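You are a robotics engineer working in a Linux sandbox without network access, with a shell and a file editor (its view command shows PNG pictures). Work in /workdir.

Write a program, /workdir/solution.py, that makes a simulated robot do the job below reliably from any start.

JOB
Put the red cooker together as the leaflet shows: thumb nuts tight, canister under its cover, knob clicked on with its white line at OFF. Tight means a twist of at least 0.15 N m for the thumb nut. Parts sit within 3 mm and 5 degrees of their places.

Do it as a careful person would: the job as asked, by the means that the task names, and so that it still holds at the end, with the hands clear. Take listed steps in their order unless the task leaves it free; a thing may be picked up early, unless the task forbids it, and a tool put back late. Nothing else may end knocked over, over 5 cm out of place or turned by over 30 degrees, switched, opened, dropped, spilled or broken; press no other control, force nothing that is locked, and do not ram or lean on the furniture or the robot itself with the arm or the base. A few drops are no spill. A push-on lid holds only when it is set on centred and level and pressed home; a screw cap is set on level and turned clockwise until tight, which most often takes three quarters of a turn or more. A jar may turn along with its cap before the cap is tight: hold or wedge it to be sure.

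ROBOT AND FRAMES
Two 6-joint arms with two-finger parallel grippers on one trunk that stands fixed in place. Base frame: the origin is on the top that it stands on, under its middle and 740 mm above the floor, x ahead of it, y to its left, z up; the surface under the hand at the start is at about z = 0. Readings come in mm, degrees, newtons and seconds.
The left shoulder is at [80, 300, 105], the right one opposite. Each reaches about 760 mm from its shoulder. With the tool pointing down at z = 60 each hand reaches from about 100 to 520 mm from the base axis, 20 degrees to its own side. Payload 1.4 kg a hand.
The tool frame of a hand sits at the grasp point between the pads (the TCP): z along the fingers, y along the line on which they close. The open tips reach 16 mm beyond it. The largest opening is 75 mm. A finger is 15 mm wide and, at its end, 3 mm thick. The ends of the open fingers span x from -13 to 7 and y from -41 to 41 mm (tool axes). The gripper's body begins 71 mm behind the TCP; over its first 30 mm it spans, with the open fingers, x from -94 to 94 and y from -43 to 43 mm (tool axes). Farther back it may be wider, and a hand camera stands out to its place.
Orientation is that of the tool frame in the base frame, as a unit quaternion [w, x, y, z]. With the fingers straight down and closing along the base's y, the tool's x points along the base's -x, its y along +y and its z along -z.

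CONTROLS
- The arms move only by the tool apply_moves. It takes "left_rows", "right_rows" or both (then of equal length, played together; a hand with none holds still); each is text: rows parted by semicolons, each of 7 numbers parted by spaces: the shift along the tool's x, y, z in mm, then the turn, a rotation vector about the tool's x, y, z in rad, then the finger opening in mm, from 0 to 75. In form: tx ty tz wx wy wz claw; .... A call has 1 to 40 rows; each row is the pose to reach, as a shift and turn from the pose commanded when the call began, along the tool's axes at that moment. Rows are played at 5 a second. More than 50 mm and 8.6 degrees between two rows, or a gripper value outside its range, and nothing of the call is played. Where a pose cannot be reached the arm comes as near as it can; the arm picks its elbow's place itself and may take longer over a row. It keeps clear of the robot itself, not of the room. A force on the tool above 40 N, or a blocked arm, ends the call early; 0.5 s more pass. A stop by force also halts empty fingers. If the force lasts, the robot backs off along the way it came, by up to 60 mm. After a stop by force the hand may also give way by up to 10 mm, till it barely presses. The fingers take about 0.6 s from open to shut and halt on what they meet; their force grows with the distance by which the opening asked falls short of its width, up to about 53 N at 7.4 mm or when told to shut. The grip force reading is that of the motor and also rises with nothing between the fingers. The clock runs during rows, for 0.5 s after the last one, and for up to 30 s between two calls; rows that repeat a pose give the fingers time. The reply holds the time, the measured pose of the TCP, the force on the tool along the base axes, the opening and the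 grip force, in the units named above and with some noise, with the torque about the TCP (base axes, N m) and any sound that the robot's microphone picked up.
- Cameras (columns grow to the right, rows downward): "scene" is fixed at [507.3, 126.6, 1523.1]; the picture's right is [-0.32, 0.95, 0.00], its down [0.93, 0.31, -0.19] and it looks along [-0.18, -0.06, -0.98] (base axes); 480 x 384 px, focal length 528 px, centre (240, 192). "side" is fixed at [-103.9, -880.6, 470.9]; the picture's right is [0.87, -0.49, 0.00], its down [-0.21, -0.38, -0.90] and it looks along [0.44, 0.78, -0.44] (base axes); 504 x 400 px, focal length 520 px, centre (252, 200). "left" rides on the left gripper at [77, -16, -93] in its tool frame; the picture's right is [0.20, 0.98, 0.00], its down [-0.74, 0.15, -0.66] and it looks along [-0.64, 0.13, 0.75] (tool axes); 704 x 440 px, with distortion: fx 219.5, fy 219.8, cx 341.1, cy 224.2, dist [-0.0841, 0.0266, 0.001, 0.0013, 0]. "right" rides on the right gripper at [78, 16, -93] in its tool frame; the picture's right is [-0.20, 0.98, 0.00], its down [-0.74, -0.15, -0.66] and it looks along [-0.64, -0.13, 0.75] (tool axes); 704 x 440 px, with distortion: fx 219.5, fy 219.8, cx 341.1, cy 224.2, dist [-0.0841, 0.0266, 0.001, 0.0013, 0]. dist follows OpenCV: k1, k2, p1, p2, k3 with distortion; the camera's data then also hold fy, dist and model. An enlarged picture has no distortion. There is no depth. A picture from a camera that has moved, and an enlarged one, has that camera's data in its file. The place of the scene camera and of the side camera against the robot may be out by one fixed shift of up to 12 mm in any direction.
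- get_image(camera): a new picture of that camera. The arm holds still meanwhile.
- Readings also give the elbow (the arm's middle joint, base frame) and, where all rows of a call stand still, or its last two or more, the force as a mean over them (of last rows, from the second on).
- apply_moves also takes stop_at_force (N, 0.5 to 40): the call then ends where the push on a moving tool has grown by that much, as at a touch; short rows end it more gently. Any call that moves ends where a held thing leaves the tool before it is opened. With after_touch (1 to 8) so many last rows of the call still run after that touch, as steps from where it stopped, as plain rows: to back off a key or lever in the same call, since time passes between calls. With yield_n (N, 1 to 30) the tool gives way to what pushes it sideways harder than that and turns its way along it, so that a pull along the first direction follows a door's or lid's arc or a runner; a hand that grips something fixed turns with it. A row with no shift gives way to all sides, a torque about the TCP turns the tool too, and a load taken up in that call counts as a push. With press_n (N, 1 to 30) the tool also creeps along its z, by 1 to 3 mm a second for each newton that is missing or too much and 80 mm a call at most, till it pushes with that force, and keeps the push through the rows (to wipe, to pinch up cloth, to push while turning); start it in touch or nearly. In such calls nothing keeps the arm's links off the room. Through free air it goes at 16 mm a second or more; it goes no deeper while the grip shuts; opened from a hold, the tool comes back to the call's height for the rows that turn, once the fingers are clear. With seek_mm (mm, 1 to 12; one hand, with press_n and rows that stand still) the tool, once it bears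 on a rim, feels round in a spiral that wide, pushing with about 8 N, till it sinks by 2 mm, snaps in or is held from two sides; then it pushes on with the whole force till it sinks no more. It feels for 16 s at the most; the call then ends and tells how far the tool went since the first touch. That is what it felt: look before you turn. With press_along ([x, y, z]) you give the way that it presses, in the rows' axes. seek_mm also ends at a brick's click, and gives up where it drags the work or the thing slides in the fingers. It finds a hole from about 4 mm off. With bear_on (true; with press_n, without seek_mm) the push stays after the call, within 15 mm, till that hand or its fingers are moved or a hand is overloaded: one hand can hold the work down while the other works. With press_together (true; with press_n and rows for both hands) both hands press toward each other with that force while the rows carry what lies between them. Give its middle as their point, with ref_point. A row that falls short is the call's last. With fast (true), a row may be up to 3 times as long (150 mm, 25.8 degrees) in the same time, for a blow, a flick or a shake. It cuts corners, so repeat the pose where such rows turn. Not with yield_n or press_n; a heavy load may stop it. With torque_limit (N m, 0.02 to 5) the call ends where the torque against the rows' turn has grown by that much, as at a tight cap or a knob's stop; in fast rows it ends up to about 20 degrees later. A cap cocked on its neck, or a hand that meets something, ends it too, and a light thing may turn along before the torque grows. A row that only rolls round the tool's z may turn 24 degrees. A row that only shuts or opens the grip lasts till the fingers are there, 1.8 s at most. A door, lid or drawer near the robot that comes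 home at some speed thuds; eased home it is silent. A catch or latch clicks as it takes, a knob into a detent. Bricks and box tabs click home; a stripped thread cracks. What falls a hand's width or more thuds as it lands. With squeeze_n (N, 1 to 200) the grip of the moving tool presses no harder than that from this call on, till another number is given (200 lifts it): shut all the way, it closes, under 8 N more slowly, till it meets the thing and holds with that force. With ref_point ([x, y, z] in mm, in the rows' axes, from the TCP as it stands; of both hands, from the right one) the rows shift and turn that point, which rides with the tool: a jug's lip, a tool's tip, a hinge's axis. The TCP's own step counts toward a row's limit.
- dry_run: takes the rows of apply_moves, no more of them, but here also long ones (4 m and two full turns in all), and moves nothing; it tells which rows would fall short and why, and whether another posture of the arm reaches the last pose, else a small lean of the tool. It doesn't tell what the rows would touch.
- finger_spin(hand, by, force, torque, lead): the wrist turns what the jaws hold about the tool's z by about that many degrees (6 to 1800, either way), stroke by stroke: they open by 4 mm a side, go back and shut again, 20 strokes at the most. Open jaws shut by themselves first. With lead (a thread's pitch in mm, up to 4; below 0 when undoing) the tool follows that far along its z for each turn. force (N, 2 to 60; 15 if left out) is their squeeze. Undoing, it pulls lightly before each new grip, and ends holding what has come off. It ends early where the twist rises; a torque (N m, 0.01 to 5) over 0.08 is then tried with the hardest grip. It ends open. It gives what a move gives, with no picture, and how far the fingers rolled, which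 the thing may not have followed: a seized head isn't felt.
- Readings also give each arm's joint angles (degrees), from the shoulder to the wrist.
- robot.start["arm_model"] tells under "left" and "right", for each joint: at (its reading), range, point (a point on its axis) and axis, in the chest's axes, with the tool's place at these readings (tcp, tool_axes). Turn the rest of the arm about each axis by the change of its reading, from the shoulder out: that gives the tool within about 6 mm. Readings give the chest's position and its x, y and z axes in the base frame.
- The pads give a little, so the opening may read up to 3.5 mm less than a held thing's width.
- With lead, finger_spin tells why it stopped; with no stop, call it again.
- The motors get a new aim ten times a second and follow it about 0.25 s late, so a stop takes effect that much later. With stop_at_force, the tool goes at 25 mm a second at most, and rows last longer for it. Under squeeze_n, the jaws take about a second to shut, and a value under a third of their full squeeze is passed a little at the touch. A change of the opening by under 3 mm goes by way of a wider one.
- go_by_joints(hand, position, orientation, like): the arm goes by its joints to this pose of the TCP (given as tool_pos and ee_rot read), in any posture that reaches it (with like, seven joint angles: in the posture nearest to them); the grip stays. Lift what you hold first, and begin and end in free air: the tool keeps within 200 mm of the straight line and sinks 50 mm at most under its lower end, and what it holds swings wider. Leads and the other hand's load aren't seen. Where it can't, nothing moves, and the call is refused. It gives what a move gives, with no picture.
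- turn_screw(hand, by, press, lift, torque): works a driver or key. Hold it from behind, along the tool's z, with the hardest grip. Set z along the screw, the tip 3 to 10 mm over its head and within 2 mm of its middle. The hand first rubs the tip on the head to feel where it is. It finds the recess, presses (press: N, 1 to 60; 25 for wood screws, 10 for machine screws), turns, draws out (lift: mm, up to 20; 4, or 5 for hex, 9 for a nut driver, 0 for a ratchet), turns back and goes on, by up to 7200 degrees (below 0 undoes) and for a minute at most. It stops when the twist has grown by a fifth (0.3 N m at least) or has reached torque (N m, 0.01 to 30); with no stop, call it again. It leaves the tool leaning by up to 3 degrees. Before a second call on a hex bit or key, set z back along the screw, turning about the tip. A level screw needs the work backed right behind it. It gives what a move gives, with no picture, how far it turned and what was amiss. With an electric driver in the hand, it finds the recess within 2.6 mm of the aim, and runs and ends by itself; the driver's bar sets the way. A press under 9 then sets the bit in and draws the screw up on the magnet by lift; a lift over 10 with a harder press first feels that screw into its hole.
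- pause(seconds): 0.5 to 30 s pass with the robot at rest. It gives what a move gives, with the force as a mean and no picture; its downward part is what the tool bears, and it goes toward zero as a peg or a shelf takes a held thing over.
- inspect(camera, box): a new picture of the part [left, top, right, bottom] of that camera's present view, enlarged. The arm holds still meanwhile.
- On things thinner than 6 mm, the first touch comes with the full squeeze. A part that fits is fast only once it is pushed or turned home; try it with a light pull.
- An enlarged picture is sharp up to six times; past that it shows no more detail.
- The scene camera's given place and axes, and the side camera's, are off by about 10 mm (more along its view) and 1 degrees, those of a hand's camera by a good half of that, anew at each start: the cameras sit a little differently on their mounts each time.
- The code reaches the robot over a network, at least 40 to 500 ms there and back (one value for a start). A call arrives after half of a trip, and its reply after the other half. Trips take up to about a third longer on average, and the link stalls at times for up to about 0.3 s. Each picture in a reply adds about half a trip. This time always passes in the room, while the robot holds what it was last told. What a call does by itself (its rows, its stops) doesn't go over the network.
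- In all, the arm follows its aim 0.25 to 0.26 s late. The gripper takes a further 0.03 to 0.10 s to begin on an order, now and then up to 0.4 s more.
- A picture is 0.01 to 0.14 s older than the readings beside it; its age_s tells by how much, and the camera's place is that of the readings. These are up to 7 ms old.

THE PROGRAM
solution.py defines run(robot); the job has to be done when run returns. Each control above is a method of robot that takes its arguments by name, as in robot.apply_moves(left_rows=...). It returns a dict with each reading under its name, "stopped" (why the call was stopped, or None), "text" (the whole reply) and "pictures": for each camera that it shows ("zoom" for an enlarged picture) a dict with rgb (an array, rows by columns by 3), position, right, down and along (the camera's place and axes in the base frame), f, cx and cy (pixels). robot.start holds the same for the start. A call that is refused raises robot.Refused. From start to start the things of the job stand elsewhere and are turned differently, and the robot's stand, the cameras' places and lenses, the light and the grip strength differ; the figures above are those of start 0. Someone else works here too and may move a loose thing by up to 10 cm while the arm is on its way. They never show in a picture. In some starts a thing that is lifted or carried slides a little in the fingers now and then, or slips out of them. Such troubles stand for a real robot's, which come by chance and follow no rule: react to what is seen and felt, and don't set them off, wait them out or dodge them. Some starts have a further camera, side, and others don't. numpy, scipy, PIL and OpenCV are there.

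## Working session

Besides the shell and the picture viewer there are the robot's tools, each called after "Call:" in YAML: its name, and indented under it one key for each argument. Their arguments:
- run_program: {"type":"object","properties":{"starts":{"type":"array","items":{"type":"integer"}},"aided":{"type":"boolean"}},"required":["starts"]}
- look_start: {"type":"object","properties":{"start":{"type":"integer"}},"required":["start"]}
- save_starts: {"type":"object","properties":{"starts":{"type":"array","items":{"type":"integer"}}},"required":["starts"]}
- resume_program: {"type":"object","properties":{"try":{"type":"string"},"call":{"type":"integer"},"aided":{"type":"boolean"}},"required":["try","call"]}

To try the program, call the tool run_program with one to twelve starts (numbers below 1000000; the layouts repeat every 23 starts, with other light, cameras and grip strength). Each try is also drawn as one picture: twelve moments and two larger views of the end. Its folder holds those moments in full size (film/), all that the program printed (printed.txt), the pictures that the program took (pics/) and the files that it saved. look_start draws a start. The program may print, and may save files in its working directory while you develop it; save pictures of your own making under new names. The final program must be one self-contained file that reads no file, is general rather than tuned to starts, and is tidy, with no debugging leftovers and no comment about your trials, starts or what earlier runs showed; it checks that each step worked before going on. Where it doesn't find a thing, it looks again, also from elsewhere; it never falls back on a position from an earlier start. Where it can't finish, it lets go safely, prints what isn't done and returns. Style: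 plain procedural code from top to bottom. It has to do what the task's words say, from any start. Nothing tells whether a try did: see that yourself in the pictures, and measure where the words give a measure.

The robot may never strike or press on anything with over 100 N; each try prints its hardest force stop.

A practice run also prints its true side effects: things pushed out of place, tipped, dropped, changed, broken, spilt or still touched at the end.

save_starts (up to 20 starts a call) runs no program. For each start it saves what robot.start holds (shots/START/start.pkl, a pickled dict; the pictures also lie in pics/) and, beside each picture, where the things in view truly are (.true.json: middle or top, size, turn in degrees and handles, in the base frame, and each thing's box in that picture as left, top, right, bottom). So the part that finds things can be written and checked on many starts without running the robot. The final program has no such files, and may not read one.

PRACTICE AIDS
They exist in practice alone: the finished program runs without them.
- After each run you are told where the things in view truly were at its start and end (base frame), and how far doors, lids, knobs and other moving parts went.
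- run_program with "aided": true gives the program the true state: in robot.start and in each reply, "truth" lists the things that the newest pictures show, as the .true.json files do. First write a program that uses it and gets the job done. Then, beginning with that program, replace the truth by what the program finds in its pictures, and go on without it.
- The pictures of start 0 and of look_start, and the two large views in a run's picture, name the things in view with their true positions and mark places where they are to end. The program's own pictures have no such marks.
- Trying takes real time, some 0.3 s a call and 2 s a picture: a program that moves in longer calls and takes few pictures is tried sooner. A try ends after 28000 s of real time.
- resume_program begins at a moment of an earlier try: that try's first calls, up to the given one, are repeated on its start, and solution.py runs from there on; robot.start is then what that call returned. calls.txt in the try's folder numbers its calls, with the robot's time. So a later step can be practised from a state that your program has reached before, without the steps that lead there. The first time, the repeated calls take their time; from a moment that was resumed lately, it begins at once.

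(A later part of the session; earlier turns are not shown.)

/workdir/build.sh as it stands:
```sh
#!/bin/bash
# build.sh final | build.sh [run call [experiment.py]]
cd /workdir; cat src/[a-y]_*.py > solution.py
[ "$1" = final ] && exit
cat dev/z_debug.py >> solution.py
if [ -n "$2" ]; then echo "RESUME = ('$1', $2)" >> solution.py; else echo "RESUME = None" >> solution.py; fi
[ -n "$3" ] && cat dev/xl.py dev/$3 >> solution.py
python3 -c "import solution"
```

```bash
cd /workdir; cat src/g_look.py src/i_plan.py
```

```text
# ---------------------------------------------------------------- looking

def eye_of(arm):
    """The true pose of a hand's camera or, with no arm, of the scene camera."""
    return tool(arm) @ arm.mount if arm else cell.scene


def picture_of(arm, box):
    """An enlarged picture, with the camera's true pose and with what stands in front of a hand's camera."""
    reply = cell.robot.inspect(camera=arm.name if arm else 'scene', box=[int(v) for v in box])
    view = make_view(reply['pictures']['zoom'])
    view.arm, view.fingers = arm, []
    if arm:
        arm.read = view.read = joints_for(arm.side, view.T @ inv(arm.given_mount))
        view.fingers = hulls_at(finger_hulls(finger_gap(arm)), inv(arm.mount))
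    view.T = eye_of(arm)
    return view


def snap(arm, points, border=0.0):
    """A picture that takes in the points and a border of so many mm round them."""
    lens = cell.lenses[arm.name if arm else 'scene']
    size = np.array(lens['rgb'].shape[1::-1])
    seen = carry(inv(eye_of(arm)), points)
    rays = np.concatenate([(seen[:, :2] + b) / np.maximum(seen[:, 2:], 20) for b in (border, -border)])
    rays = np.clip(rays, [-1.7, -1.1], [1.7, 0.55 if arm else 1.1])
    k1, k2 = lens.get('dist', np.zeros(2))[:2]
    square = (rays ** 2).sum(1, keepdims=True)
    pixels = np.clip([lens['cx'], lens['cy']] + lens['f'] * rays * (1 + k1 * square + k2 * square ** 2), 0, size)
    half = size / 2 * max((np.ptp(pixels, axis=0) / size).max(), 0.2)
    middle = np.clip((pixels.min(0) + pixels.max(0)) / 2, half, size - half)
    return picture_of(arm, np.r_[middle - half, middle + half])


def blockers_in(view, things=()):
    hulls = list(view.fingers)
    for thing in things:
        held = view.arm and view.arm.held is thing
        hulls += hulls_at(thing.kind.shape, inv(view.arm.mount) @ view.arm.grip if held else inv(view.T) @ thing.T, 1.0)
    return hulls


def sight(view, m, guesses, reach, trust, behind=(), keep=5):
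    """Fit a model within reach mm of any of the guesses. Gives its best pose, how well that matches, and how firmly."""
    blockers = blockers_in(view, behind)
    guesses = [inv(view.T) @ T for T in guesses]
    pixels = min(reach * view.f / max(carry(guesses[0], m.points.mean(0))[2], 100), 130)
    starts = [(score, T, guess) for guess in guesses for score, T in slide(view, m, guess, pixels, blockers, 2)]
    starts = sorted(starts, key=lambda start: -start[0])[:keep] + [(0, guesses[0], guesses[0])]
    fits = []
    for _, T, guess in starts:
        T, firmness = refine(view, m, T, (14, 9, 5, 3, 2) if pixels > 20 else (7, 4, 3, 2), blockers, guess, trust)
        fits.append(Record(score=match(view, m, T, blockers), T=view.T @ T, seen=T, firmness=firmness))
    return max(fits, key=lambda fit: fit.score)


def mounted():
    return [thing for thing in cell.things if thing.place is not None]


def loose(kind):
    return [thing for thing in cell.things if thing.kind is kind and thing.place is None]


def holder_of(kind, seat):
    return next((thing for thing in mounted() if thing.kind is kind and norm((thing.place - seat)[:3, 3]) < 20), None)


def assembly():
    return merge(COOKER.shape, *[moved(thing.kind.shape, thing.place) for thing in mounted()])


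def set_cooker(T):
    cell.cooker.T = T
    for thing in mounted():
        thing.T = T @ thing.place


# ---------------------------------------------------------------- calibration

def find_fingers(arm):
    """Work out where the camera sits on the hand from how it sees the fingers."""
    m = finger_edges(finger_gap(arm))
    view = snap(arm, carry(tool(arm), m.points), 12)
    view.fingers = []
    guesses = [view.T @ shift(z=depth) @ inv(arm.mount) for depth in range(-18, 19, 3)]
    return sight(view, m, guesses, 14, stiffness(6, 0.4), keep=8)


def weigh(fit, mm, degrees):
    """The square root of a fit's information matrix, allowing for a further error of so many mm and degrees."""
    spread = np.linalg.inv(fit.firmness + stiffness(50, 10)) + np.linalg.inv(stiffness(mm, degrees))
    return np.linalg.cholesky(np.linalg.inv(spread)).T


def adjust(sightings):
    """Find the cooker's pose, the joints' offsets and the cameras' poses that agree best with the sightings."""
    first = cell.cooker.T
    spread = np.r_[100, 100, 20, 12, 12, 20, [0.02] * 3, np.tile([3] * 6 + [0.4] * 3 + [0.004] * 3, 2)]

    def misses(x):
        v = x * spread
        set_cooker(shift(*first[:2, 3] + v[:2]) @ turn(2, yaw_of(first) + v[2]))
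        cell.scene = cell.given_scene @ from_twist(v[3:9])
        for arm, own in zip(cell.arms, (v[9:21], v[21:])):
            arm.offsets, arm.mount = own[:6], from_twist(own[6:]) @ arm.seen_mount
        out = [x]
        for view, fit in sightings:
            arm = view.arm
            eye = links(arm.side, view.read + arm.offsets)[-1] @ arm.mount if arm else cell.scene
            out.append(weigh(fit, 1.0, 0.25) @ to_twist(inv(eye @ fit.seen) @ cell.cooker.T))
        return np.concatenate(out)

    rough = least_squares(misses, np.zeros(len(spread))).x
    misses(least_squares(misses, rough, loss='cauchy', f_scale=3).x)


def lookouts(arm, points, count):
    """Postures, as unlike each other as can be, from which a hand's camera sees most of the points."""
    random = np.random.default_rng(0)
    packed, hand, screen = obstacles(), bulk(arm), hulls_at(finger_hulls(75), inv(arm.mount))
    x, y = points.mean(0)[:2] - [60, 300 * arm.side]
    bearing = -arm.side * np.degrees(np.arctan2(y, x))
    found = []
    for q in random.uniform([bearing - 25, -25, 35, 45, 70, -100], [bearing + 25, 55, 115, 83, 110, 100], (4000, 6)):
        T = links(arm.side, q)[-1]
        if 150 < T[2, 3] < 260 and T[2, 2] < -0.6:
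            seen = carry(inv(T @ arm.mount), points)
            inside = (abs(seen[:, 0]) < 1.2 * seen[:, 2]) & (abs(seen[:, 1] + 0.25 * seen[:, 2]) < 0.7 * seen[:, 2])
            share = np.mean(inside & ~hidden(screen, seen, np.zeros(3)))
            if share > 0.3 and leeway(arm, q).min() > 3 and min(np.subtract(room(arm, q, hand, packed), [50, 20])) > 0:
                found.append((share - norm(seen).mean() / 1500, q))
    found = np.array([q for _, q in sorted(found, key=lambda f: -f[0])[:8 * count]])
    chosen = list(found[:1])
    while 0 < len(chosen) < min(count, len(found)):
        chosen.append(found[norm((found[:, None] - chosen) * [1, 1, 1, 1, 2, 0.4]).min(1).argmax()])
    return chosen


def calibrate_mount(arm):
    """Look at the fingers against several backgrounds until two views agree."""
    fits = []
    for q in lookouts(arm, carry(cell.cooker.T, COOKER.shape.points[::10]), 5):
        travel(arm, q, 40)
        fits.append(find_fingers(arm))
        best = max(fits, key=lambda fit: fit.score)
        if sum(norm(fit.seen[:3, 3] - best.seen[:3, 3]) < 1.2 for fit in fits) > 1:
            break
    arm.mount = arm.seen_mount = inv(best.seen)


def calibrate(arm, sightings):
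    """Learn the arm's offsets from views of the cooker."""
    calibrate_mount(arm)
    views = []
    for q in lookouts(arm, carry(cell.cooker.T, COOKER.shape.points[::10]), 7):
        travel(arm, q, 40)
        ask('pause', seconds=0.5)
        views.append(snap(arm, carry(cell.cooker.T, COOKER.corners), 20))
    centre = shift(*COOKER.middle)
    swings = [turn(2, a) @ turn(0, b) @ turn(1, c) @ shift(z=h) for a in (0, -5, 5) for h in (0, -14, 14)
              for b, c in ((0, 0), (4, 0), (-4, 0), (0, 4), (0, -4))]
    for guesses, reach, trust in ((swings, 45, stiffness(30, 6)), ([EYE], 8, stiffness(4, 1))):
        fits = []
        for view in views:
            view.T = links(arm.side, view.read + arm.offsets)[-1] @ arm.mount
            fits.append(sight(view, COOKER.shape, [cell.cooker.T @ centre @ D @ inv(centre) for D in guesses], reach, trust))
            view.slopes = {}
        good = [(view, fit) for view, fit in zip(views, fits) if fit.score > 0.7 * max(f.score for f in fits)]
        adjust(sightings + good)
    sightings += good


# ---------------------------------------------------------------- choosing hands and grips

def wide_gap(width):
    return np.minimum(75.0, width + 20)


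def strain(arm, poses, rise):
    """How awkward each tool pose is, together with a straight rise from it. Infinite if out of reach."""
    q = joints_for(arm.side, np.stack([poses, shift(z=rise) @ poses]))
    spare = leeway(arm, q).min(0) - [0, 0, 6, 0, 0, 2]
    cost = (np.maximum(0, 1 - spare / [10, 10, 30, 10, 10, 20]) ** 2).sum(-1) * 3 + ((q[0, ..., 4] - 90) / 45) ** 2
    return np.where(spare.min(-1) > 1.5, cost + (poses[..., 2, 1] / 0.3) ** 2, np.inf)


def crowding(arm, T, gap, packed):
    """How tight a tool pose is for the arm. Infinite if it would touch anything."""
    hand = hand_balls(arm.side, gap)
    outer, own = room(arm, joints_for(arm.side, T), hand, packed)
    if outer < -1.5 or own < 0:
        return np.inf
    body = clearance(placed_balls(T, hand[hand[:, 2] < -40]), packed)
    return max(0, 1 - outer / 3) + 2 * max(0, 1 - body / 14) + max(0, 1 - own / 12)


def grip_costs(arm, kind, T, grips, rise, gaps=None, packed=None, sweep=0):
    """For each grip, the cost of holding a part at pose T with it, and the best of the poses that look like T.

    With a sweep, the hand also has to be able to turn the part clockwise by so many of its periods.
    """
    alike = T @ kind.spins
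    poses = alike[:, None] @ grips
    costs = strain(arm, poses, rise)
    if packed is not None:
        for spin, grip in zip(*np.nonzero(np.isfinite(costs))):
            costs[spin, grip] += crowding(arm, poses[spin, grip], gaps[grip], packed)
    costs = np.max([np.roll(costs, k, 0) for k in range(sweep + 1)], 0)
    return costs.min(0), alike[costs.argmin(0)]


def lift_of(kind, T):
    """How far a part has to rise straight to come free."""
    return kind.entry + 5 if kind is PRONG or carry(T, kind.corners)[:, 2].max() > 66 else 12


def pick_costs(arm, thing, T, grips, widths):
    kind = thing.kind
    packed = obstacles(without=[thing], extra=hulls_at(kind.shape, T))
    return grip_costs(arm, kind, T, grips, lift_of(kind, T), wide_gap(widths), packed)


def put_costs(arm, thing, T, seated, grips, widths, gone=()):
    kind = thing.kind
    return grip_costs(arm, kind, T, grips, kind.entry + 9 if seated else 12, widths + kind.play,
                      obstacles(without=[thing, *gone]), 3 if seated and kind is NUT else 0)


def plan_carry(thing, start, end, seated, gone=(), tip=0):
    """The best arm and grip to take a thing from start to end in one go, where it may arrive tipped by some degrees."""
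    kind, plans = thing.kind, []
    tipped = shift(z=abs(tip) / 8) @ turn(1, tip)
    for arm in cell.arms:
        fit = np.isfinite(grip_costs(arm, kind, start, kind.grips, 0)[0] + grip_costs(arm, kind, end, tipped @ kind.grips, 0)[0])
        if fit.any():
            grips, widths = kind.grips[fit], kind.widths[fit]
            picks, starts = pick_costs(arm, thing, start, grips, widths)
            costs = picks + put_costs(arm, thing, end, seated, tipped @ grips, widths, gone)[0] + kind.dislike[fit]
            k = costs.argmin()
            plans.append(Record(cost=costs[k] + (tip / 12) ** 2, thing=thing, arm=arm, start=starts[k], end=end,
                                tipped=tipped, grip=grips[k], width=widths[k], seated=seated, seat=None))
    return min(plans, key=lambda plan: plan.cost, default=Record(cost=np.inf))


def free_spots(thing):
    """Level places on the table or on a board where a thing can be set down."""
    kind, spots = thing.kind, []
    boards = [t for t in cell.things if t.kind is BOARD]
    packed = obstacles(without=[thing, *boards])
    foot = -kind.corners[:, 2].min()
    reach = np.r_[np.ptp(kind.corners, axis=0)[:2] / 2 + 16, 0]
    patch = np.stack(np.meshgrid(*[np.linspace(-r, r, int(r / 8) + 1) for r in reach]), -1).reshape(-1, 3)
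    for x in range(130, 521, 30):
        for y in middle_of(cell.cooker)[1] + np.arange(-480, 481, 30):
            for yaw in range(0, kind.period, 45):
                T = shift(x, y) @ turn(2, yaw)
                on = [(abs(carry(inv(board.T) @ T, patch)[:, :2]) < [170, 130]).all(1) for board in boards]
                height = 8 * any(inside.all() for inside in on)
                balls = np.c_[carry(shift(z=height + 10) @ T, patch), np.full(len(patch), 10)]
                if (height or not np.any(on)) and clearance(balls, packed) > 0:
                    spots.append(shift(z=height + foot) @ T)
    return spots


def plan_relay(thing, goal):
    """The best way to a free spot from where either hand can take the thing on to the goal.

    A thing that lies on its side is set down near enough to upright to fall onto its foot.
    """
    kind, grips, widths = thing.kind, thing.kind.grips, thing.kind.widths

    def rough(T, tip):
        return np.array([grip_costs(arm, kind, T, turn(1, tip) @ grips, 15)[0] for arm in cell.arms]) + (tip / 12) ** 2

    picks = np.array([pick_costs(arm, thing, thing.T, grips, widths)[0] for arm in cell.arms]) + kind.dislike
    puts = np.array([put_costs(arm, thing, goal, True, grips, widths)[0] for arm in cell.arms]) + kind.dislike
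    best, spots = Record(cost=np.inf), free_spots(thing)
    onward = [(puts + rough(T, 0)).min() + norm(T[:3, 3] - thing.T[:3, 3]) / 1000 for T in spots]
    for tip in (12, -12, 24, -24) if toppled(thing) else (0,):
        low = carry(turn(1, tip), grips[:, :3, 0])[:, 2]
        usable = np.where((low > -0.72) & (low < 0.56), picks, np.inf)
        hopes = [(usable + rough(T, tip)).min() + rest for T, rest in zip(spots, onward)]
        for rank, k in enumerate(np.argsort(hopes)[:25]):
            if hopes[k] + 0.1 * rank + 0.3 >= best.cost:
                break
            plan = plan_carry(thing, thing.T, spots[k], False, tip=tip)
            plan.cost += plan_carry(thing, spots[k], goal, True).cost + norm(spots[k][:3, 3] - thing.T[:3, 3]) / 1000
            best = min(best, plan, key=lambda p: p.cost)
    best.cost += 2
    return best


def plan_prongs(seats):
    """The first move of the cheapest series that fills the sockets. A prong may go from socket to socket."""
    prongs = [thing for thing in cell.things if thing.kind is PRONG]
    holders = [holder_of(PRONG, seat) for seat in seats] + [thing for thing in prongs if thing.place is None]
    poses = [thing.T if thing else cell.cooker.T @ seats[k] for k, thing in enumerate(holders)]
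    moves, done = {}, set()
    queue = [(0.0, [bool(thing) for thing in holders], [])]
    best = (sum(queue[0][1][:4]), 0.0, [])
    while queue:
        cost, filled, series = heapq.heappop(queue)
        best = max(best, (sum(filled[:4]), -cost, series))
        if tuple(filled) in done:
            continue
        done.add(tuple(filled))
        for a in np.flatnonzero(filled):
            for b in np.flatnonzero(np.logical_not(filled[:4])):
                if (a, b) not in moves:
                    moves[a, b] = plan_carry(holders[a] or make_thing(PRONG, poses[a]), poses[a], poses[b], True, [holders[b]])
                if moves[a, b].cost < np.inf:
                    after = [(full and k != a) or k == b for k, full in enumerate(filled)]
                    heapq.heappush(queue, (cost + moves[a, b].cost + 2, after, series + [(a, b)]))
    if not best[2]:
        return Record(cost=np.inf)
    plan = moves[best[2][0]]
    plan.seat = seats[best[2][0][1]]
    return plan


def plan_step(kind, seats):
    """The next move that brings a loose part to an empty seat, or nearer to it."""
    if kind is PRONG:
        return plan_prongs(seats)
    plans = []
    pairs = [(thing, seat) for thing in loose(kind) for seat in seats if not holder_of(kind, seat)]
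    for thing, seat in pairs:
        plans.append(plan_carry(thing, thing.T, cell.cooker.T @ seat, True))
        plans[-1].seat = seat
    if min(plan.cost for plan in plans) > 3:
        thing, seat = pairs[0]
        plans.append(plan_relay(thing, cell.cooker.T @ seat))
    return min(plans, key=lambda plan: plan.cost)
```

```bash
cd /workdir; cat src/j_job.py dev/z_debug.py
```

```text
# ---------------------------------------------------------------- close looks

def level(T, kind):
    """The pose set upright about the part's middle."""
    return shift(*carry(T, kind.middle)) @ turn(2, yaw_of(T)) @ shift(*-kind.middle)


def unrolled(T):
    """A canister's pose, rolled about its axis until its z points up as far as it can."""
    return T @ turn(1, np.degrees(np.arctan2(T[2, 0], T[2, 2])))


def look_at(arm, thing, reach):
    """Find a thing's pose with a hand's camera, within reach mm of where it is thought to be."""
    kind, centre = thing.kind, shift(*thing.kind.middle)
    view = snap(arm, carry(thing.T, kind.corners), reach + 4)
    swings = [EYE]
    if reach > 6:
        swings += [shift(z=7), shift(z=-7), *[turn(2, b) @ turn(0, 16) @ turn(2, -b) for b in range(0, 360, 60)]]
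        swings += [turn(2, a) for a in (-8, -3, 3, 8) if kind.period != ROUND]
        swings += [D @ turn(2, 180) for D in swings if kind.period == 360]
    guesses = [thing.T @ centre @ D @ inv(centre) for D in swings]
    behind = [t for t in (cell.cooker, *mounted()) if t is not thing]
    fit = sight(view, kind.shape, guesses, reach, stiffness(reach, 8), behind, keep=len(guesses) // 3 + 2)
    if kind is CANISTER:
        fit.T = unrolled(fit.T)
    if tilt_of(fit.T) < 4:
        fit = sight(view, kind.shape, [level(fit.T, kind)], 1, stiffness(5, (0.7, 0.7, 5)), behind, keep=0)
    if fit.score < 0.38:
        raise Setback(f'the {kind.name} is not where it was')
    thing.T = fit.T


def holds(arm):
    return max(arm.width - 5, 1.2) < finger_gap(arm) < arm.width + 3


def look_in_hand(arm, also=np.zeros((0, 3))):
    """Find how the held thing lies in the fingers. Gives the picture, which also takes in the further points."""
    kind, pads = arm.held.kind, tool(arm) @ shift(z=9.5)
    if not holds(arm):
        raise Setback(f'the {kind.name} is not in the fingers')
    view = snap(arm, np.r_[carry(tool(arm) @ arm.grip, kind.corners), also], 8)
    guesses = [pads @ turn(1, a) @ shift(z=-9.5) @ arm.grip for a in (0, -5, 5, -12, 12)]
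    fit = sight(view, kind.shape, guesses, 8, stiffness(4, 4), [cell.cooker, *mounted()])
    if fit.score < 0.25:
        raise Setback(f'the {kind.name} does not lie in the fingers as it should')
    if kind is CANISTER:
        fit.T = guesses[0] @ unrolled(inv(guesses[0]) @ fit.T)
    arm.grip = inv(tool(arm)) @ fit.T
    return view


def in_pan(points):
    return abs(points[..., :2]).max(-1) < 106


def look_at_cooker(arm, seat, reach, screen):
    """Find the cooker's pose as this arm has it in its present posture, past the thing that screens the seat."""
    m = assembly()
    if mounted():
        m = portion(m, lambda points: in_pan(points) == in_pan(seat[:3, 3]))
    view = snap(arm, carry(cell.cooker.T, m.points), 5)
    depth = 1.5 if screen.kind is PAN else reach / 2
    guesses = [cell.cooker.T @ seat @ shift(z=h) for h in (0, -depth, depth)]
    fit = sight(view, moved(m, inv(seat)), guesses, reach, stiffness((reach, reach, depth), (0.5, 0.5, 1)), [screen])
    if fit.score < 0.25:
        raise Setback('the cooker is not where it was')
    set_cooker(fit.T @ inv(seat))


def look_at_seat(arm, seat, reach):
    """Find the held thing and the cooker, and then, close up, the very feature that is to take the thing."""
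    thing, kind = arm.held, arm.held.kind
    look_at_cooker(arm, seat, reach, thing)
    view = look_in_hand(arm, carry(cell.cooker.T @ seat, kind.corners))
    if kind.radius < 50:
        guide = next(t for t in (cell.cooker, *mounted()) if t.kind is kind.guide)
        m = moved(guide.kind.shape, inv(cell.cooker.T @ seat) @ guide.T)
        m = portion(m, lambda points: norm(points[:, :2]) < kind.radius)
        fit = sight(view, m, [cell.cooker.T @ seat], 1, stiffness((1.2, 1.2, 0.05), 0.02),
                    [t for t in (thing, *mounted()) if t is not guide], keep=0)
        set_cooker(fit.T @ inv(seat))


def off_seat(kind, T, seat):
    """How far a part at pose T is from its seat, in mm and in degrees."""
    D = inv(cell.cooker.T @ seat) @ T
    twist = 0 if kind.period == ROUND else wrap(yaw_of(D), kind.period)
    lean = np.degrees(np.arcsin(D[2, 1])) if kind is CANISTER else tilt_of(D)
    return np.array([norm(carry(D, kind.middle) - kind.middle), np.hypot(twist, lean)])


# ---------------------------------------------------------------- picking up and putting down

def sink(arm, goal, step, push, steer=False):
    """Lower the tool onto a pose in steps, until it is there or lags by push mm. Gives the height that is left."""
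    height = left = tool(arm)[2, 3] - goal[2, 3]
    while left > 0.6 and left - height < push:
        height = max(height - step, min(height - 2, 0))
        miss = glide(arm, shift(z=height) @ goal, 4)
        left = height - miss[2]
        if steer and miss[2] > -2:
            make_up(arm, miss * [0.7, 0.7, 0])
    return left


def rise(arm, height):
    """Go straight up, as far as the joints allow."""
    start = tool(arm)
    follow(arm, [above(arm, start, h) for h in np.linspace(0, height, int(height / 5) + 2)[1:]], 10)


def pick(plan):
    arm, thing, kind = plan.arm, plan.thing, plan.thing.kind
    depth = carry(thing.T, kind.corners)[:, 2].max() - carry(thing.T @ plan.grip, [0, 0, 16])[2]
    settle(arm, links(arm.side, above(arm, thing.T @ plan.grip, min(depth, 20) + 8))[-1])
    look_at(arm, thing, 5)
    if sink(arm, thing.T @ plan.grip, 8, 4, steer=True) > 5:
        raise Setback(f'the fingers do not get round the {kind.name}')
    set_gap(arm, 0, squeeze_n=200)
    arm.held, arm.width, arm.grip, thing.place = thing, plan.width, inv(tool(arm)) @ thing.T, None
    if not holds(arm):
        raise Setback(f'the fingers missed the {kind.name}')
    rise(arm, lift_of(kind, thing.T) + 18)
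    look_in_hand(arm)


def best_spin(plan):
    """Which of the ways to set the held thing at the plan's end suits the hand best."""
    arm = plan.arm
    for grip in inv(arm.grip), plan.grip:
        cost, end = put_costs(arm, plan.thing, plan.end, plan.seated, (plan.tipped @ grip)[None], np.array([arm.width]))
        if cost[0] < np.inf:
            return inv(plan.end) @ end[0]
    raise Setback(f'there is no room to put the {plan.thing.kind.name} down')


def let_go(arm):
    thing = arm.held
    thing.T = tool(arm) @ arm.grip
    set_gap(arm, arm.width + thing.kind.play)
    arm.held = None


def set_down(plan):
    arm = plan.arm
    end = plan.end @ best_spin(plan) @ plan.tipped
    travel(arm, hover(arm, end @ inv(arm.grip), 30))
    look_in_hand(arm)
    goal = end @ inv(arm.grip)
    settle(arm, shift(z=14) @ goal)
    sink(arm, shift(z=-8) @ goal, 4, 3.5)
    let_go(arm)
    rise(arm, 40)


# ---------------------------------------------------------------- fitting a part

THREAD = 6.3
TIGHT = 0.24
NUDGES = [(0, 0), (0, 0), (-1.2, 0), (1.2, 0), (0, 1.2), (0, -1.2), (-2.4, 0), (2.4, 0)]


def engage(arm, seat):
    """Lower the held thing into its seat. Where it stays on the rim, lift it and try again a little aside."""
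    thing, kind = arm.held, arm.held.kind
    clear = 60 if kind is CANISTER else kind.entry
    rest, slack = (THREAD, 1.4) if kind is NUT or kind is KNOB else (0, 3)

    def goal(height):
        return shift(z=height) @ cell.cooker.T @ seat @ inv(arm.grip)

    travel(arm, hover(arm, goal(0), clear + 28))
    look_at_seat(arm, seat, 10)
    for along, across in NUDGES:
        settle(arm, links(arm.side, above(arm, goal(0), clear + 12))[-1])
        look_at_seat(arm, seat, 3)
        nudge = shift(*carry(turn(2, yaw_of(tool(arm) @ turn(1, 180))), [along, across, 0]))
        swoop(arm, nudge @ goal(kind.entry + 2.5), 0.45 if kind.radius < 50 else 0.8)
        sink(arm, nudge @ goal(rest - 2), 6, 3.5)
        look_at_cooker(arm, seat, 4, thing)
        look_in_hand(arm)
        if off_seat(kind, tool(arm) @ arm.grip, shift(z=rest) @ seat)[0] < slack + 0.6:
            return
        rise(arm, kind.entry + 8)
    raise Setback(f'the {kind.name} does not go into its place')


def twist_on(arm):
    """The torque with which the work holds against a clockwise turn."""
    return cell.reply[arm.name + '_moment'][2]


def stroke_range(arm, nut, seat, grip):
    """The angles about the stud, from the first to the last, through which the hand can turn a nut."""
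    packed = obstacles(without=[nut])

    def fits(a):
        T = cell.cooker.T @ seat @ turn(2, a) @ grip
        return strain(arm, T, 8) + crowding(arm, T, 26 + NUT.play, packed) < 7

    first = last = 0
    for _ in range(10):
        last -= 15 * (first - last < 150 and fits(last - 15))
        first += 15 * (first - last < 150 and fits(first + 15))
    return first, min(last, first - 30)


def screw(arm, seat, grip):
    """Run the held nut down its stud, stroke by stroke with a light grip, and tighten it with a hard one."""
    nut, upright = arm.held, cell.cooker.T @ seat
    first, last = stroke_range(arm, nut, seat, grip)
    centres = {a: (tool(arm) @ arm.grip)[:3, 3] for a in (first, last)}

    def pose(a):
        centre = centres[last] + (centres[first] - centres[last]) * (a - last) / (first - last)
        return shift(*centre - upright[:3, 3]) @ upright @ turn(2, a)

    def sweep(a, b, gap, wait, hold=grip, **options):
        arm.gap = gap
        way = [pose(c) @ hold for c in [a] * wait + list(np.linspace(a, b, int(abs(b - a) / 15.1) + 2)[1:]) + [b]]
        if not follow(arm, joints_for(arm.side, np.array(way)), 60, fast=True, **options):
            raise Setback(f'the {arm.name} arm was held up')
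        return way[-1][:3, 3] - tool(arm)[:3, 3]

    def find_centre(a):
        nut.T = pose(a)
        look_at(arm, nut, 6)
        centres[a] = middle_of(nut) - NUT.middle

    sweep(0, last, 0, 0, inv(arm.grip))
    let_go(arm)
    idle, wide = [0.08], arm.gap
    for stroke in range(int(360 * (THREAD + 3) / (first - last)) + 4):
        if stroke % 4 == 0:
            set_gap(arm, wide)
            find_centre(last)
        miss = sweep(last, first, wide, 3)
        make_up(arm, 0.8 * miss)
        if stroke % 4 == 0:
            find_centre(first)
        if stroke % 4 == 0 or norm(miss) > 2:
            sweep(first, first, wide, 0)
        sweep(first, first - 2.5, 0, 3, squeeze_n=200)
        a, twists = first - 2.5, [twist_on(arm) - np.median(idle)]
        while 0.08 < twists[-1] < TIGHT and len(twists) < 14:
            sweep(a, a - 1.2, 0, 0)
            a -= 1.2
            twists.append(twist_on(arm) - np.median(idle))
        if twists[-1] >= TIGHT or (len(twists) == 14 and np.median(twists[7:]) > 0.18):
            set_gap(arm, wide)
            return
        idle.append(min(twist_on(arm), 0.16))
        sweep(a, last, 0, 0, squeeze_n=18)
    raise Setback('the thumb nut does not come tight')


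def click_on(arm):
    """Press the held knob down its spindle until it clicks."""
    start = tool(arm)
    for depth in range(3, 31, 3):
        if not follow(arm, straight(arm, shift(z=-depth) @ start, 3), 3) or 'click' in cell.reply['text']:
            break
        print('press', depth, tool(arm)[:3, 3] - start[:3, 3], cell.reply[arm.name + '_force'])
    glide(arm, tool(arm))


def insert(plan):
    """Fit the held thing, let go of it and see that it sits as it should."""
    arm, thing, kind = plan.arm, plan.thing, plan.thing.kind
    seat = plan.seat @ best_spin(plan)
    engage(arm, seat)
    if kind is KNOB:
        click_on(arm)
    if kind is NUT:
        screw(arm, seat, plan.grip)
    else:
        let_go(arm)
    rise(arm, 45 if kind is CANISTER else 28)
    thing.T = cell.cooker.T @ seat
    look_at_cooker(arm, seat, 5, thing)
    thing.T = cell.cooker.T @ seat
    look_at(arm, thing, 5)
    print('off', off_seat(kind, thing.T, seat), to_twist(inv(cell.cooker.T @ seat) @ thing.T))
    thing.place = seat


def move_part(kind, seats):
    """Take one part to its seat, or to a better place on the way there."""
    set_cooker(shift(*cell.cooker.T[:2, 3]) @ turn(2, yaw_of(cell.cooker.T)))
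    plan = plan_step(kind, seats)
    if plan.cost == np.inf:
        raise Setback(f'no hand can bring the {kind.name} to its place')
    arm, thing = plan.arm, plan.thing
    thing.T = plan.start
    park(other(arm))
    arm.gap = wide_gap(plan.width)
    travel(arm, hover(arm, thing.T @ plan.grip, 55))
    look_at(arm, thing, 20)
    if norm((thing.T - plan.start)[:3, 3]) < 12 and angle_of(inv(thing.T) @ plan.start) < 8:
        pick(plan)
        insert(plan) if plan.seated else set_down(plan)


def do_step(kind, seats):
    for _ in range(4 * len(seats) + 4):
        if all(holder_of(kind, seat) for seat in seats):
            return True
        move_part(kind, seats)
    return False


def wake(robot):
    cell.robot, cell.lenses = robot, robot.start['pictures']
    cell.arms = [make_arm('left', 1), make_arm('right', -1)]
    cell.things, cell.fixtures, cell.cooker = [], [], None
    cell.scene = cell.given_scene = make_view(cell.lenses['scene']).T
    take_readings(robot.start)
    for arm in cell.arms:
        arm.mount = arm.seen_mount = arm.given_mount = inv(read_pose(robot.start, arm)) @ make_view(cell.lenses[arm.name]).T
        start_afresh(arm)


def get_ready():
    for arm in cell.arms:
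        park(arm, [0])
    survey()
    view = snap(None, carry(cell.cooker.T, COOKER.corners), 30)
    sightings = [(view, sight(view, COOKER.shape, [cell.cooker.T], 30, stiffness(25, 2)))]
    adjust(sightings)
    for arm in cell.arms[::-1]:
        park(other(arm))
        calibrate(arm, sightings)


def run(robot):
    wake(robot)
    get_ready()
    for kind, seats in STEPS:
        do_step(kind, seats)


# ================= dev harness
import pickle, os, io, time, json, traceback, glob
np.set_printoptions(precision=2, suppress=True, linewidth=200)
KN = {'red cooker': COOKER, 'drip pan': PAN, 'thumb nut': NUT, 'burner base': BASE, 'flame ring': RING, 'burner cap': CAP, 'pot prong': PRONG,
      'control knob': KNOB, 'blue gas canister': CANISTER, 'canister cover': COVER, 'grey draining board': BOARD, 'slotted draining board': BOARD}
KINDS_ = {k.name: k for k in KN.values()}
DEV = Record(log=[], n=0, truth=[], t0=time.time(), ck={}, overlay=True, quiet=False)
def tpose(t):
    k = KN[t['name']]; x, y, z = t['centre']
    if k is COOKER: return shift(x, y) @ turn(2, t['yaw']) @ shift(-46.3)
    if k is BOARD: return shift(x, y) @ turn(2, t['yaw'] + 90)
    return shift(x, y, z) @ turn(2, t['yaw']) @ shift(*-k.middle)
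class Pk(pickle.Pickler):
    def persistent_id(self, o):
        if isinstance(o, Record) and hasattr(o, 'paint') and KINDS_.get(o.name) is o: return o.name
        if isinstance(o, Spy): return 'robot'
class Upk(pickle.Unpickler):
    def persistent_load(self, i): return KINDS_.get(i)
def say(*a): print('[%d]' % DEV.n, *a)
class Spy:
    def __init__(s, r): s.r = r; s.start = r.start; s.Refused = r.Refused; s.keep('start', {}, r.start)
    def keep(s, name, kw, r):
        d = {k: v for k, v in r.items() if k != 'pictures'}
        d['pictures'] = {c: {k: v for k, v in p.items() if k != 'rgb'} for c, p in r.get('pictures', {}).items()}
        if r.get('truth'): DEV.truth = r['truth']
        DEV.log.append((DEV.n, name, kw, d, [(a.aim.copy(), a.sag.copy()) for a in getattr(cell, 'arms', [])]))
        if name != 'start':
            odd = [l for l in r.get('text', '').split('\n') if l and not l.startswith(('time_s', 'left_', 'right_', 'chest', 'left joints', 'right joints'))]
            if (odd or r.get('stopped')) and name != 'inspect': say('!!', name, r.get('stopped'), ' / '.join(odd)[:300])
    def __getattr__(s, name):
        def f(**kw):
            DEV.n += 1
            try: r = getattr(s.r, name)(**kw)
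            except s.Refused as e:
                say('REFUSED', name, e); DEV.log.append((DEV.n, name, kw, dict(refused=str(e)), [])); raise
            s.keep(name, kw, r); return r
        return f
def tw(T): return to_twist(T) * [1, 1, 1, 57.3, 57.3, 57.3]
_sight = sight
def sight(view, m, guesses, reach, trust, behind=(), keep=5):
    fit = _sight(view, m, guesses, reach, trust, behind, keep)
    who = traceback.extract_stack()[-2].name
    if not DEV.quiet: say('  %s %.2f d' % (who, fit.score), fit.T[:3, 3] - guesses[0][:3, 3], 'a', tw(inv(guesses[0]) @ fit.T)[3:], 'sd', np.sqrt(np.diag(np.linalg.inv(fit.firmness + trust)))[:3])
    DEV.log.append((DEV.n, 'fit', who, dict(score=fit.score, px=visible_edges(view, m, fit.seen, blockers_in(view, behind)).pixels.astype(np.float32)), []))
    return fit
def traced(name):
    f = globals()[name]
    def g(*a, **k):
        if name == 'plan_step':
            b = io.BytesIO(); Pk(b).dump(vars(cell)); open('ck%04d.pkl' % DEV.n, 'wb').write(b.getvalue())
        r = f(*a, **k)
        if name == 'plan_step' and r.cost < 1e9:
            say('PLAN %s %s cost %.1f' % (a[0].name, r.arm.name, r.cost), 'from', r.start[:3, 3], 'tilt %.0f' % tilt_of(r.start), 'to', r.end[:3, 3], 'seated', r.seated, 'lean %.0f' % np.degrees(np.arcsin(-r.grip[2, 0])), 'w', r.width, 't=%.0f cpu=%.0f' % (time.time() - DEV.t0, time.process_time()))
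        if name == 'adjust': say('adjust', cell.cooker.T[:2, 3], '%.1f' % yaw_of(cell.cooker.T), *[x.offsets for x in cell.arms], tw(inv(cell.given_scene) @ cell.scene))
        if name == 'set_gap' and not DEV.quiet: say('  gap', a[1], '->', finger_gap(a[0]), cell.reply[a[0].name + '_grasp_force'])
        if name == 'sink': say('  sink left %.1f' % r, cell.reply[a[0].name + '_force'], (tool(a[0]) - a[1])[:2, 3])
        if name == 'swoop': say('  swoop', tw(inv(a[1]) @ tool(a[0])))
        if name == 'off_seat': say('  off_seat', r, tw(inv(cell.cooker.T @ a[2]) @ a[1]), [(t['centre'], t['yaw'], t['tilt']) for t in DEV.truth if KN.get(t['name']) is a[0] and norm(t['centre'] - a[1][:3, 3]) < 40])
        if name == 'stroke_range': say('  strokes', r)
        if name == 'twist_on' and DEV.ck.get('tw') != DEV.n: DEV.ck['tw'] = DEV.n; print('%.2f' % r, end=' ')
        if name in ('insert', 'set_down'):
            say('TRUE', [(t['centre'], t['yaw'], t['tilt'], {k: v for k, v in t.items() if k not in ('name', 'centre', 'yaw', 'tilt', 'size', 'foot_top_z')}) for t in DEV.truth if KN.get(t['name']) is a[0].thing.kind or t['name'] == 'red cooker'])
        return r
    globals()[name] = g
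for _n in ('plan_step', 'adjust', 'set_gap', 'insert', 'set_down', 'sink', 'swoop', 'off_seat', 'stroke_range', 'twist_on'): traced(_n)
if 'survey' not in globals():
    def survey():
        cell.things = [make_thing(KN[t['name']], tpose(t)) for t in cell.robot.start['truth'] if t['name'] in KN]
        cell.cooker = [t for t in cell.things if t.kind is COOKER][0]
        for r in range(5):
            for c in range(5): cell.robot.inspect(camera='scene', box=[95 * c, 76 * r, 95 * c + 100, 76 * r + 80])
_run = run
def run(robot):
    try:
        if RESUME:
            DEV.n = RESUME[1]
            vars(cell).update(Upk(open('/workdir/runs/%s/ck%04d.pkl' % tuple(RESUME), 'rb')).load()); cell.robot = Spy(robot)
            globals().update(wake=lambda r: None, get_ready=lambda: None)
            if 'experiment' in globals(): return experiment()
        _run(Spy(robot))
    except Exception:
        print(traceback.format_exc())
    finally:
        say('END t=%.0f cpu=%.0f' % (time.time() - DEV.t0, time.process_time()))
        pickle.dump(DEV.log, open('log.pkl', 'wb'))
```

```bash
cd /workdir; ./build.sh; cat dev/ov.py dev/dv.py dev/ed.py
```

```text
import sys,pickle,cv2,glob,numpy as np
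from mont import mont
# ov.py cols width run:call,call ...
ims=[]
for spec in sys.argv[3:]:
    run,calls=spec.split(':'); run=glob.glob(f'/workdir/runs/{run}')[0]
    L=pickle.load(open(run+'/log.pkl','rb'))
    for n in calls.split(','):
        plain=n.endswith('p'); n=int(n.rstrip('p'))
        Z=sorted(glob.glob(run+'/pics/*zoom.png'),key=lambda s:int(s.split('/')[-1].split('_')[0])); C=[e[0] for e in L if e[1]=='inspect' and 'refused' not in e[3]]; Z=Z[-len(C):]; f=[z for z,c in zip(Z,C) if c==n]
        if not f: print('no',n); continue
        im=cv2.resize((255*(cv2.imread(f[0])/255.)**.7).astype(np.uint8),None,fx=2,fy=2,interpolation=cv2.INTER_CUBIC)
        fits=[e for e in L if e[0]==n and e[1]=='fit']
        last={e[2]:e for e in fits}
        for e,c in zip([] if plain else last.values(),((0,255,0),(255,255,0),(0,255,255),(255,0,255))):
            for p in e[3]['px']: cv2.circle(im,tuple(np.round(((p+.5)*2-.5)*4).astype(int).tolist()),6,c,-1,cv2.LINE_AA,2)
        cv2.putText(im,'%s:%d '%(run.split('start')[-1],n)+' '.join('%s %.2f'%(e[2],e[3]['score']) for e in last.values()),(5,34),0,1.2,(0,255,255),3); ims.append(im)
mont(ims,'/workdir/tmp/a.png',int(sys.argv[1]),int(sys.argv[2]))
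import pickle,glob,sys,os
os.environ.setdefault('OPENBLAS_NUM_THREADS','1')
for _f in sorted(glob.glob('/workdir/src/[a-y]_*.py')): exec(compile(open(_f).read(),_f,'exec'))
from mont import mont
np.set_printoptions(precision=2,suppress=True,linewidth=200)
def draw(view,m,T,blockers=(),im=None,col=(0,255,0),s=2):
    if im is None: im=cv2.resize((255*(view.rgb[...,::-1]/255.)**0.7).astype(np.uint8),None,fx=s,fy=s,interpolation=cv2.INTER_CUBIC)
    e=visible_edges(view,m,T,blockers)
    for p in e.pixels: cv2.circle(im,tuple(np.round(((p+.5)*s-.5)*4).astype(int).tolist()),5,col,-1,cv2.LINE_AA,2)
    return im
def load(run): return pickle.load(open(f'/workdir/runs/{run}/log.pkl','rb'))
def truth_pose(L,name,k=0):
    t=[t for t in L[0][2]['truth'] if t['name']==name][k]
    return shift(*t['centre'][:2],t['centre'][2]-t['size'][2]/2 if name!='red cooker' else 0)@turn(2,t['yaw'])
def zooms(L):
    out=[];last=None
    for i,(n,k,r) in enumerate(L):
        if 'left_tool_pos' in r: last=r
        if n=='inspect':
            v=make_view(r['pictures']['zoom']); v.cam=k['camera']; v.r=last; v.i=i; v.box=k['box']; out.append(v)
    return out
def toolpose(r,h):
    q=r[h+'_ee_rot']; T=shift(*r[h+'_tool_pos']); T[:3,:3]=Rotation.from_quat([*q[1:],q[0]]).as_matrix(); return T
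def ortho(view,T,x0,x1,y0,y1,z,s=4,grid=10):
    X,Y=np.meshgrid(np.arange(x0,x1,1/s),np.arange(y1,y0,-1/s))
    px=project(view,carry(T,np.stack([X,Y,X*0+z],-1))).astype(np.float32)
    im=cv2.remap((255*(view.rgb[...,::-1]/255.)**0.7).astype(np.uint8),px,None,cv2.INTER_CUBIC); o=im.copy()
    for x in range(int(np.ceil(x0/grid))*grid,int(x1),grid):
        u=int((x-x0)*s); cv2.line(o,(u,0),(u,9999),(255,255,0),1)
    for y in range(int(np.ceil(y0/grid))*grid,int(y1),grid):
        v=int((y1-y)*s); cv2.line(o,(0,v),(9999,v),(255,255,0),1)
    im=cv2.addWeighted(im,.75,o,.25,0)
    for x in range(int(np.ceil(x0/grid/2))*grid*2,int(x1),grid*2): cv2.putText(im,str(x),(int((x-x0)*s)-8,12),0,.4,(0,255,255),1)
    for y in range(int(np.ceil(y0/grid/2))*grid*2,int(y1),grid*2): cv2.putText(im,str(y),(0,int((y1-y)*s)+4),0,.4,(0,255,255),1)
    return im

def rviews(run):
    """views of a run made with the harness, by call number"""
    run=glob.glob(f'/workdir/runs/{run}')[0]; L=pickle.load(open(run+'/log.pkl','rb'))
    Z=sorted(glob.glob(run+'/pics/*zoom.png'),key=lambda s:int(s.split('/')[-1].split('_')[0])); C=[e[0] for e in L if e[1]=='inspect' and 'refused' not in e[3]]; Z=dict(zip(C,Z[-len(C):]))
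    out={}; last=None
    for e in L:
        if 'left_tool_pos' in e[3]: last=e[3]
        if e[1]=='inspect' and e[0] in Z:
            v=make_view(dict(e[3]['pictures']['zoom'],rgb=cv2.imread(Z[e[0]])[...,::-1])); v.cam=e[2]['camera']; v.r=last; v.state=e[4]; v.n=e[0]; v.given=v.T; v.who=[x[2] for x in L if x[0]==e[0] and x[1]=='fit']; out[e[0]]=v
    return L,out
class Upk(pickle.Unpickler):
    def persistent_load(self,i): return next((k for k in globals().values() if isinstance(k,Record) and getattr(k,'name',0)==i and hasattr(k,'paint')),None)
def restore(run,n=None):
    run=glob.glob(f'/workdir/runs/{run}')[0]; fs=sorted(glob.glob(run+'/ck*.pkl')); fs=[f for f in fs if n is None or int(f[-8:-4])<=n] or fs[:1]
    vars(cell).update(Upk(open(fs[-1],'rb')).load())
def dress(v):
    arm=v.arm=next((a for a in cell.arms if a.name==v.cam),None); v.fingers=[]; cell.reply=v.r
    if arm:
        arm.read=v.read=joints_for(arm.side,v.given@inv(arm.given_mount)); v.fingers=hulls_at(finger_hulls(finger_gap(arm)),inv(arm.mount))
    v.T=eye_of(arm); return v
def tw(T): return to_twist(T)*[1,1,1,57.3,57.3,57.3]
import glob
def _p(p): return glob.glob('/workdir/src/'+p+'_*.py')[0] if len(p)==1 else p
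def sub(p,a,b):
    p=_p(p); s=open(p).read(); assert a in s,(p,a); open(p,'w').write(s.replace(a,b))
def between(p,a,b,new):
    p=_p(p); s=open(p).read(); i=s.index(a); j=s.index(b,i) if b else len(s); open(p,'w').write(s[:i]+new+s[j:])
def func(new):
    """replace the top-level function that new begins with"""
    import re
    name=re.match(r'def (\w+)',new.lstrip()).group(1)
    for p in glob.glob('/workdir/src/*.py'):
        s=open(p).read(); m=re.search(r'^def '+name+r'\(.*?(?=\n\n\n\S|\n*\Z)',s,re.S|re.M)
        if m: open(p,'w').write(s[:m.start()]+new.strip()+s[m.end():]); return
    raise KeyError(name)
def drop(name):
    import re
    for p in glob.glob('/workdir/src/*.py'):
        s=open(p).read(); m=re.search(r'^def '+name+r'\(.*?(\n\n\n(?=\S)|\Z)',s,re.S|re.M)
        if m: open(p,'w').write((s[:m.start()]+s[m.end():]).rstrip()+'\n'); return
    raise KeyError(name)
```

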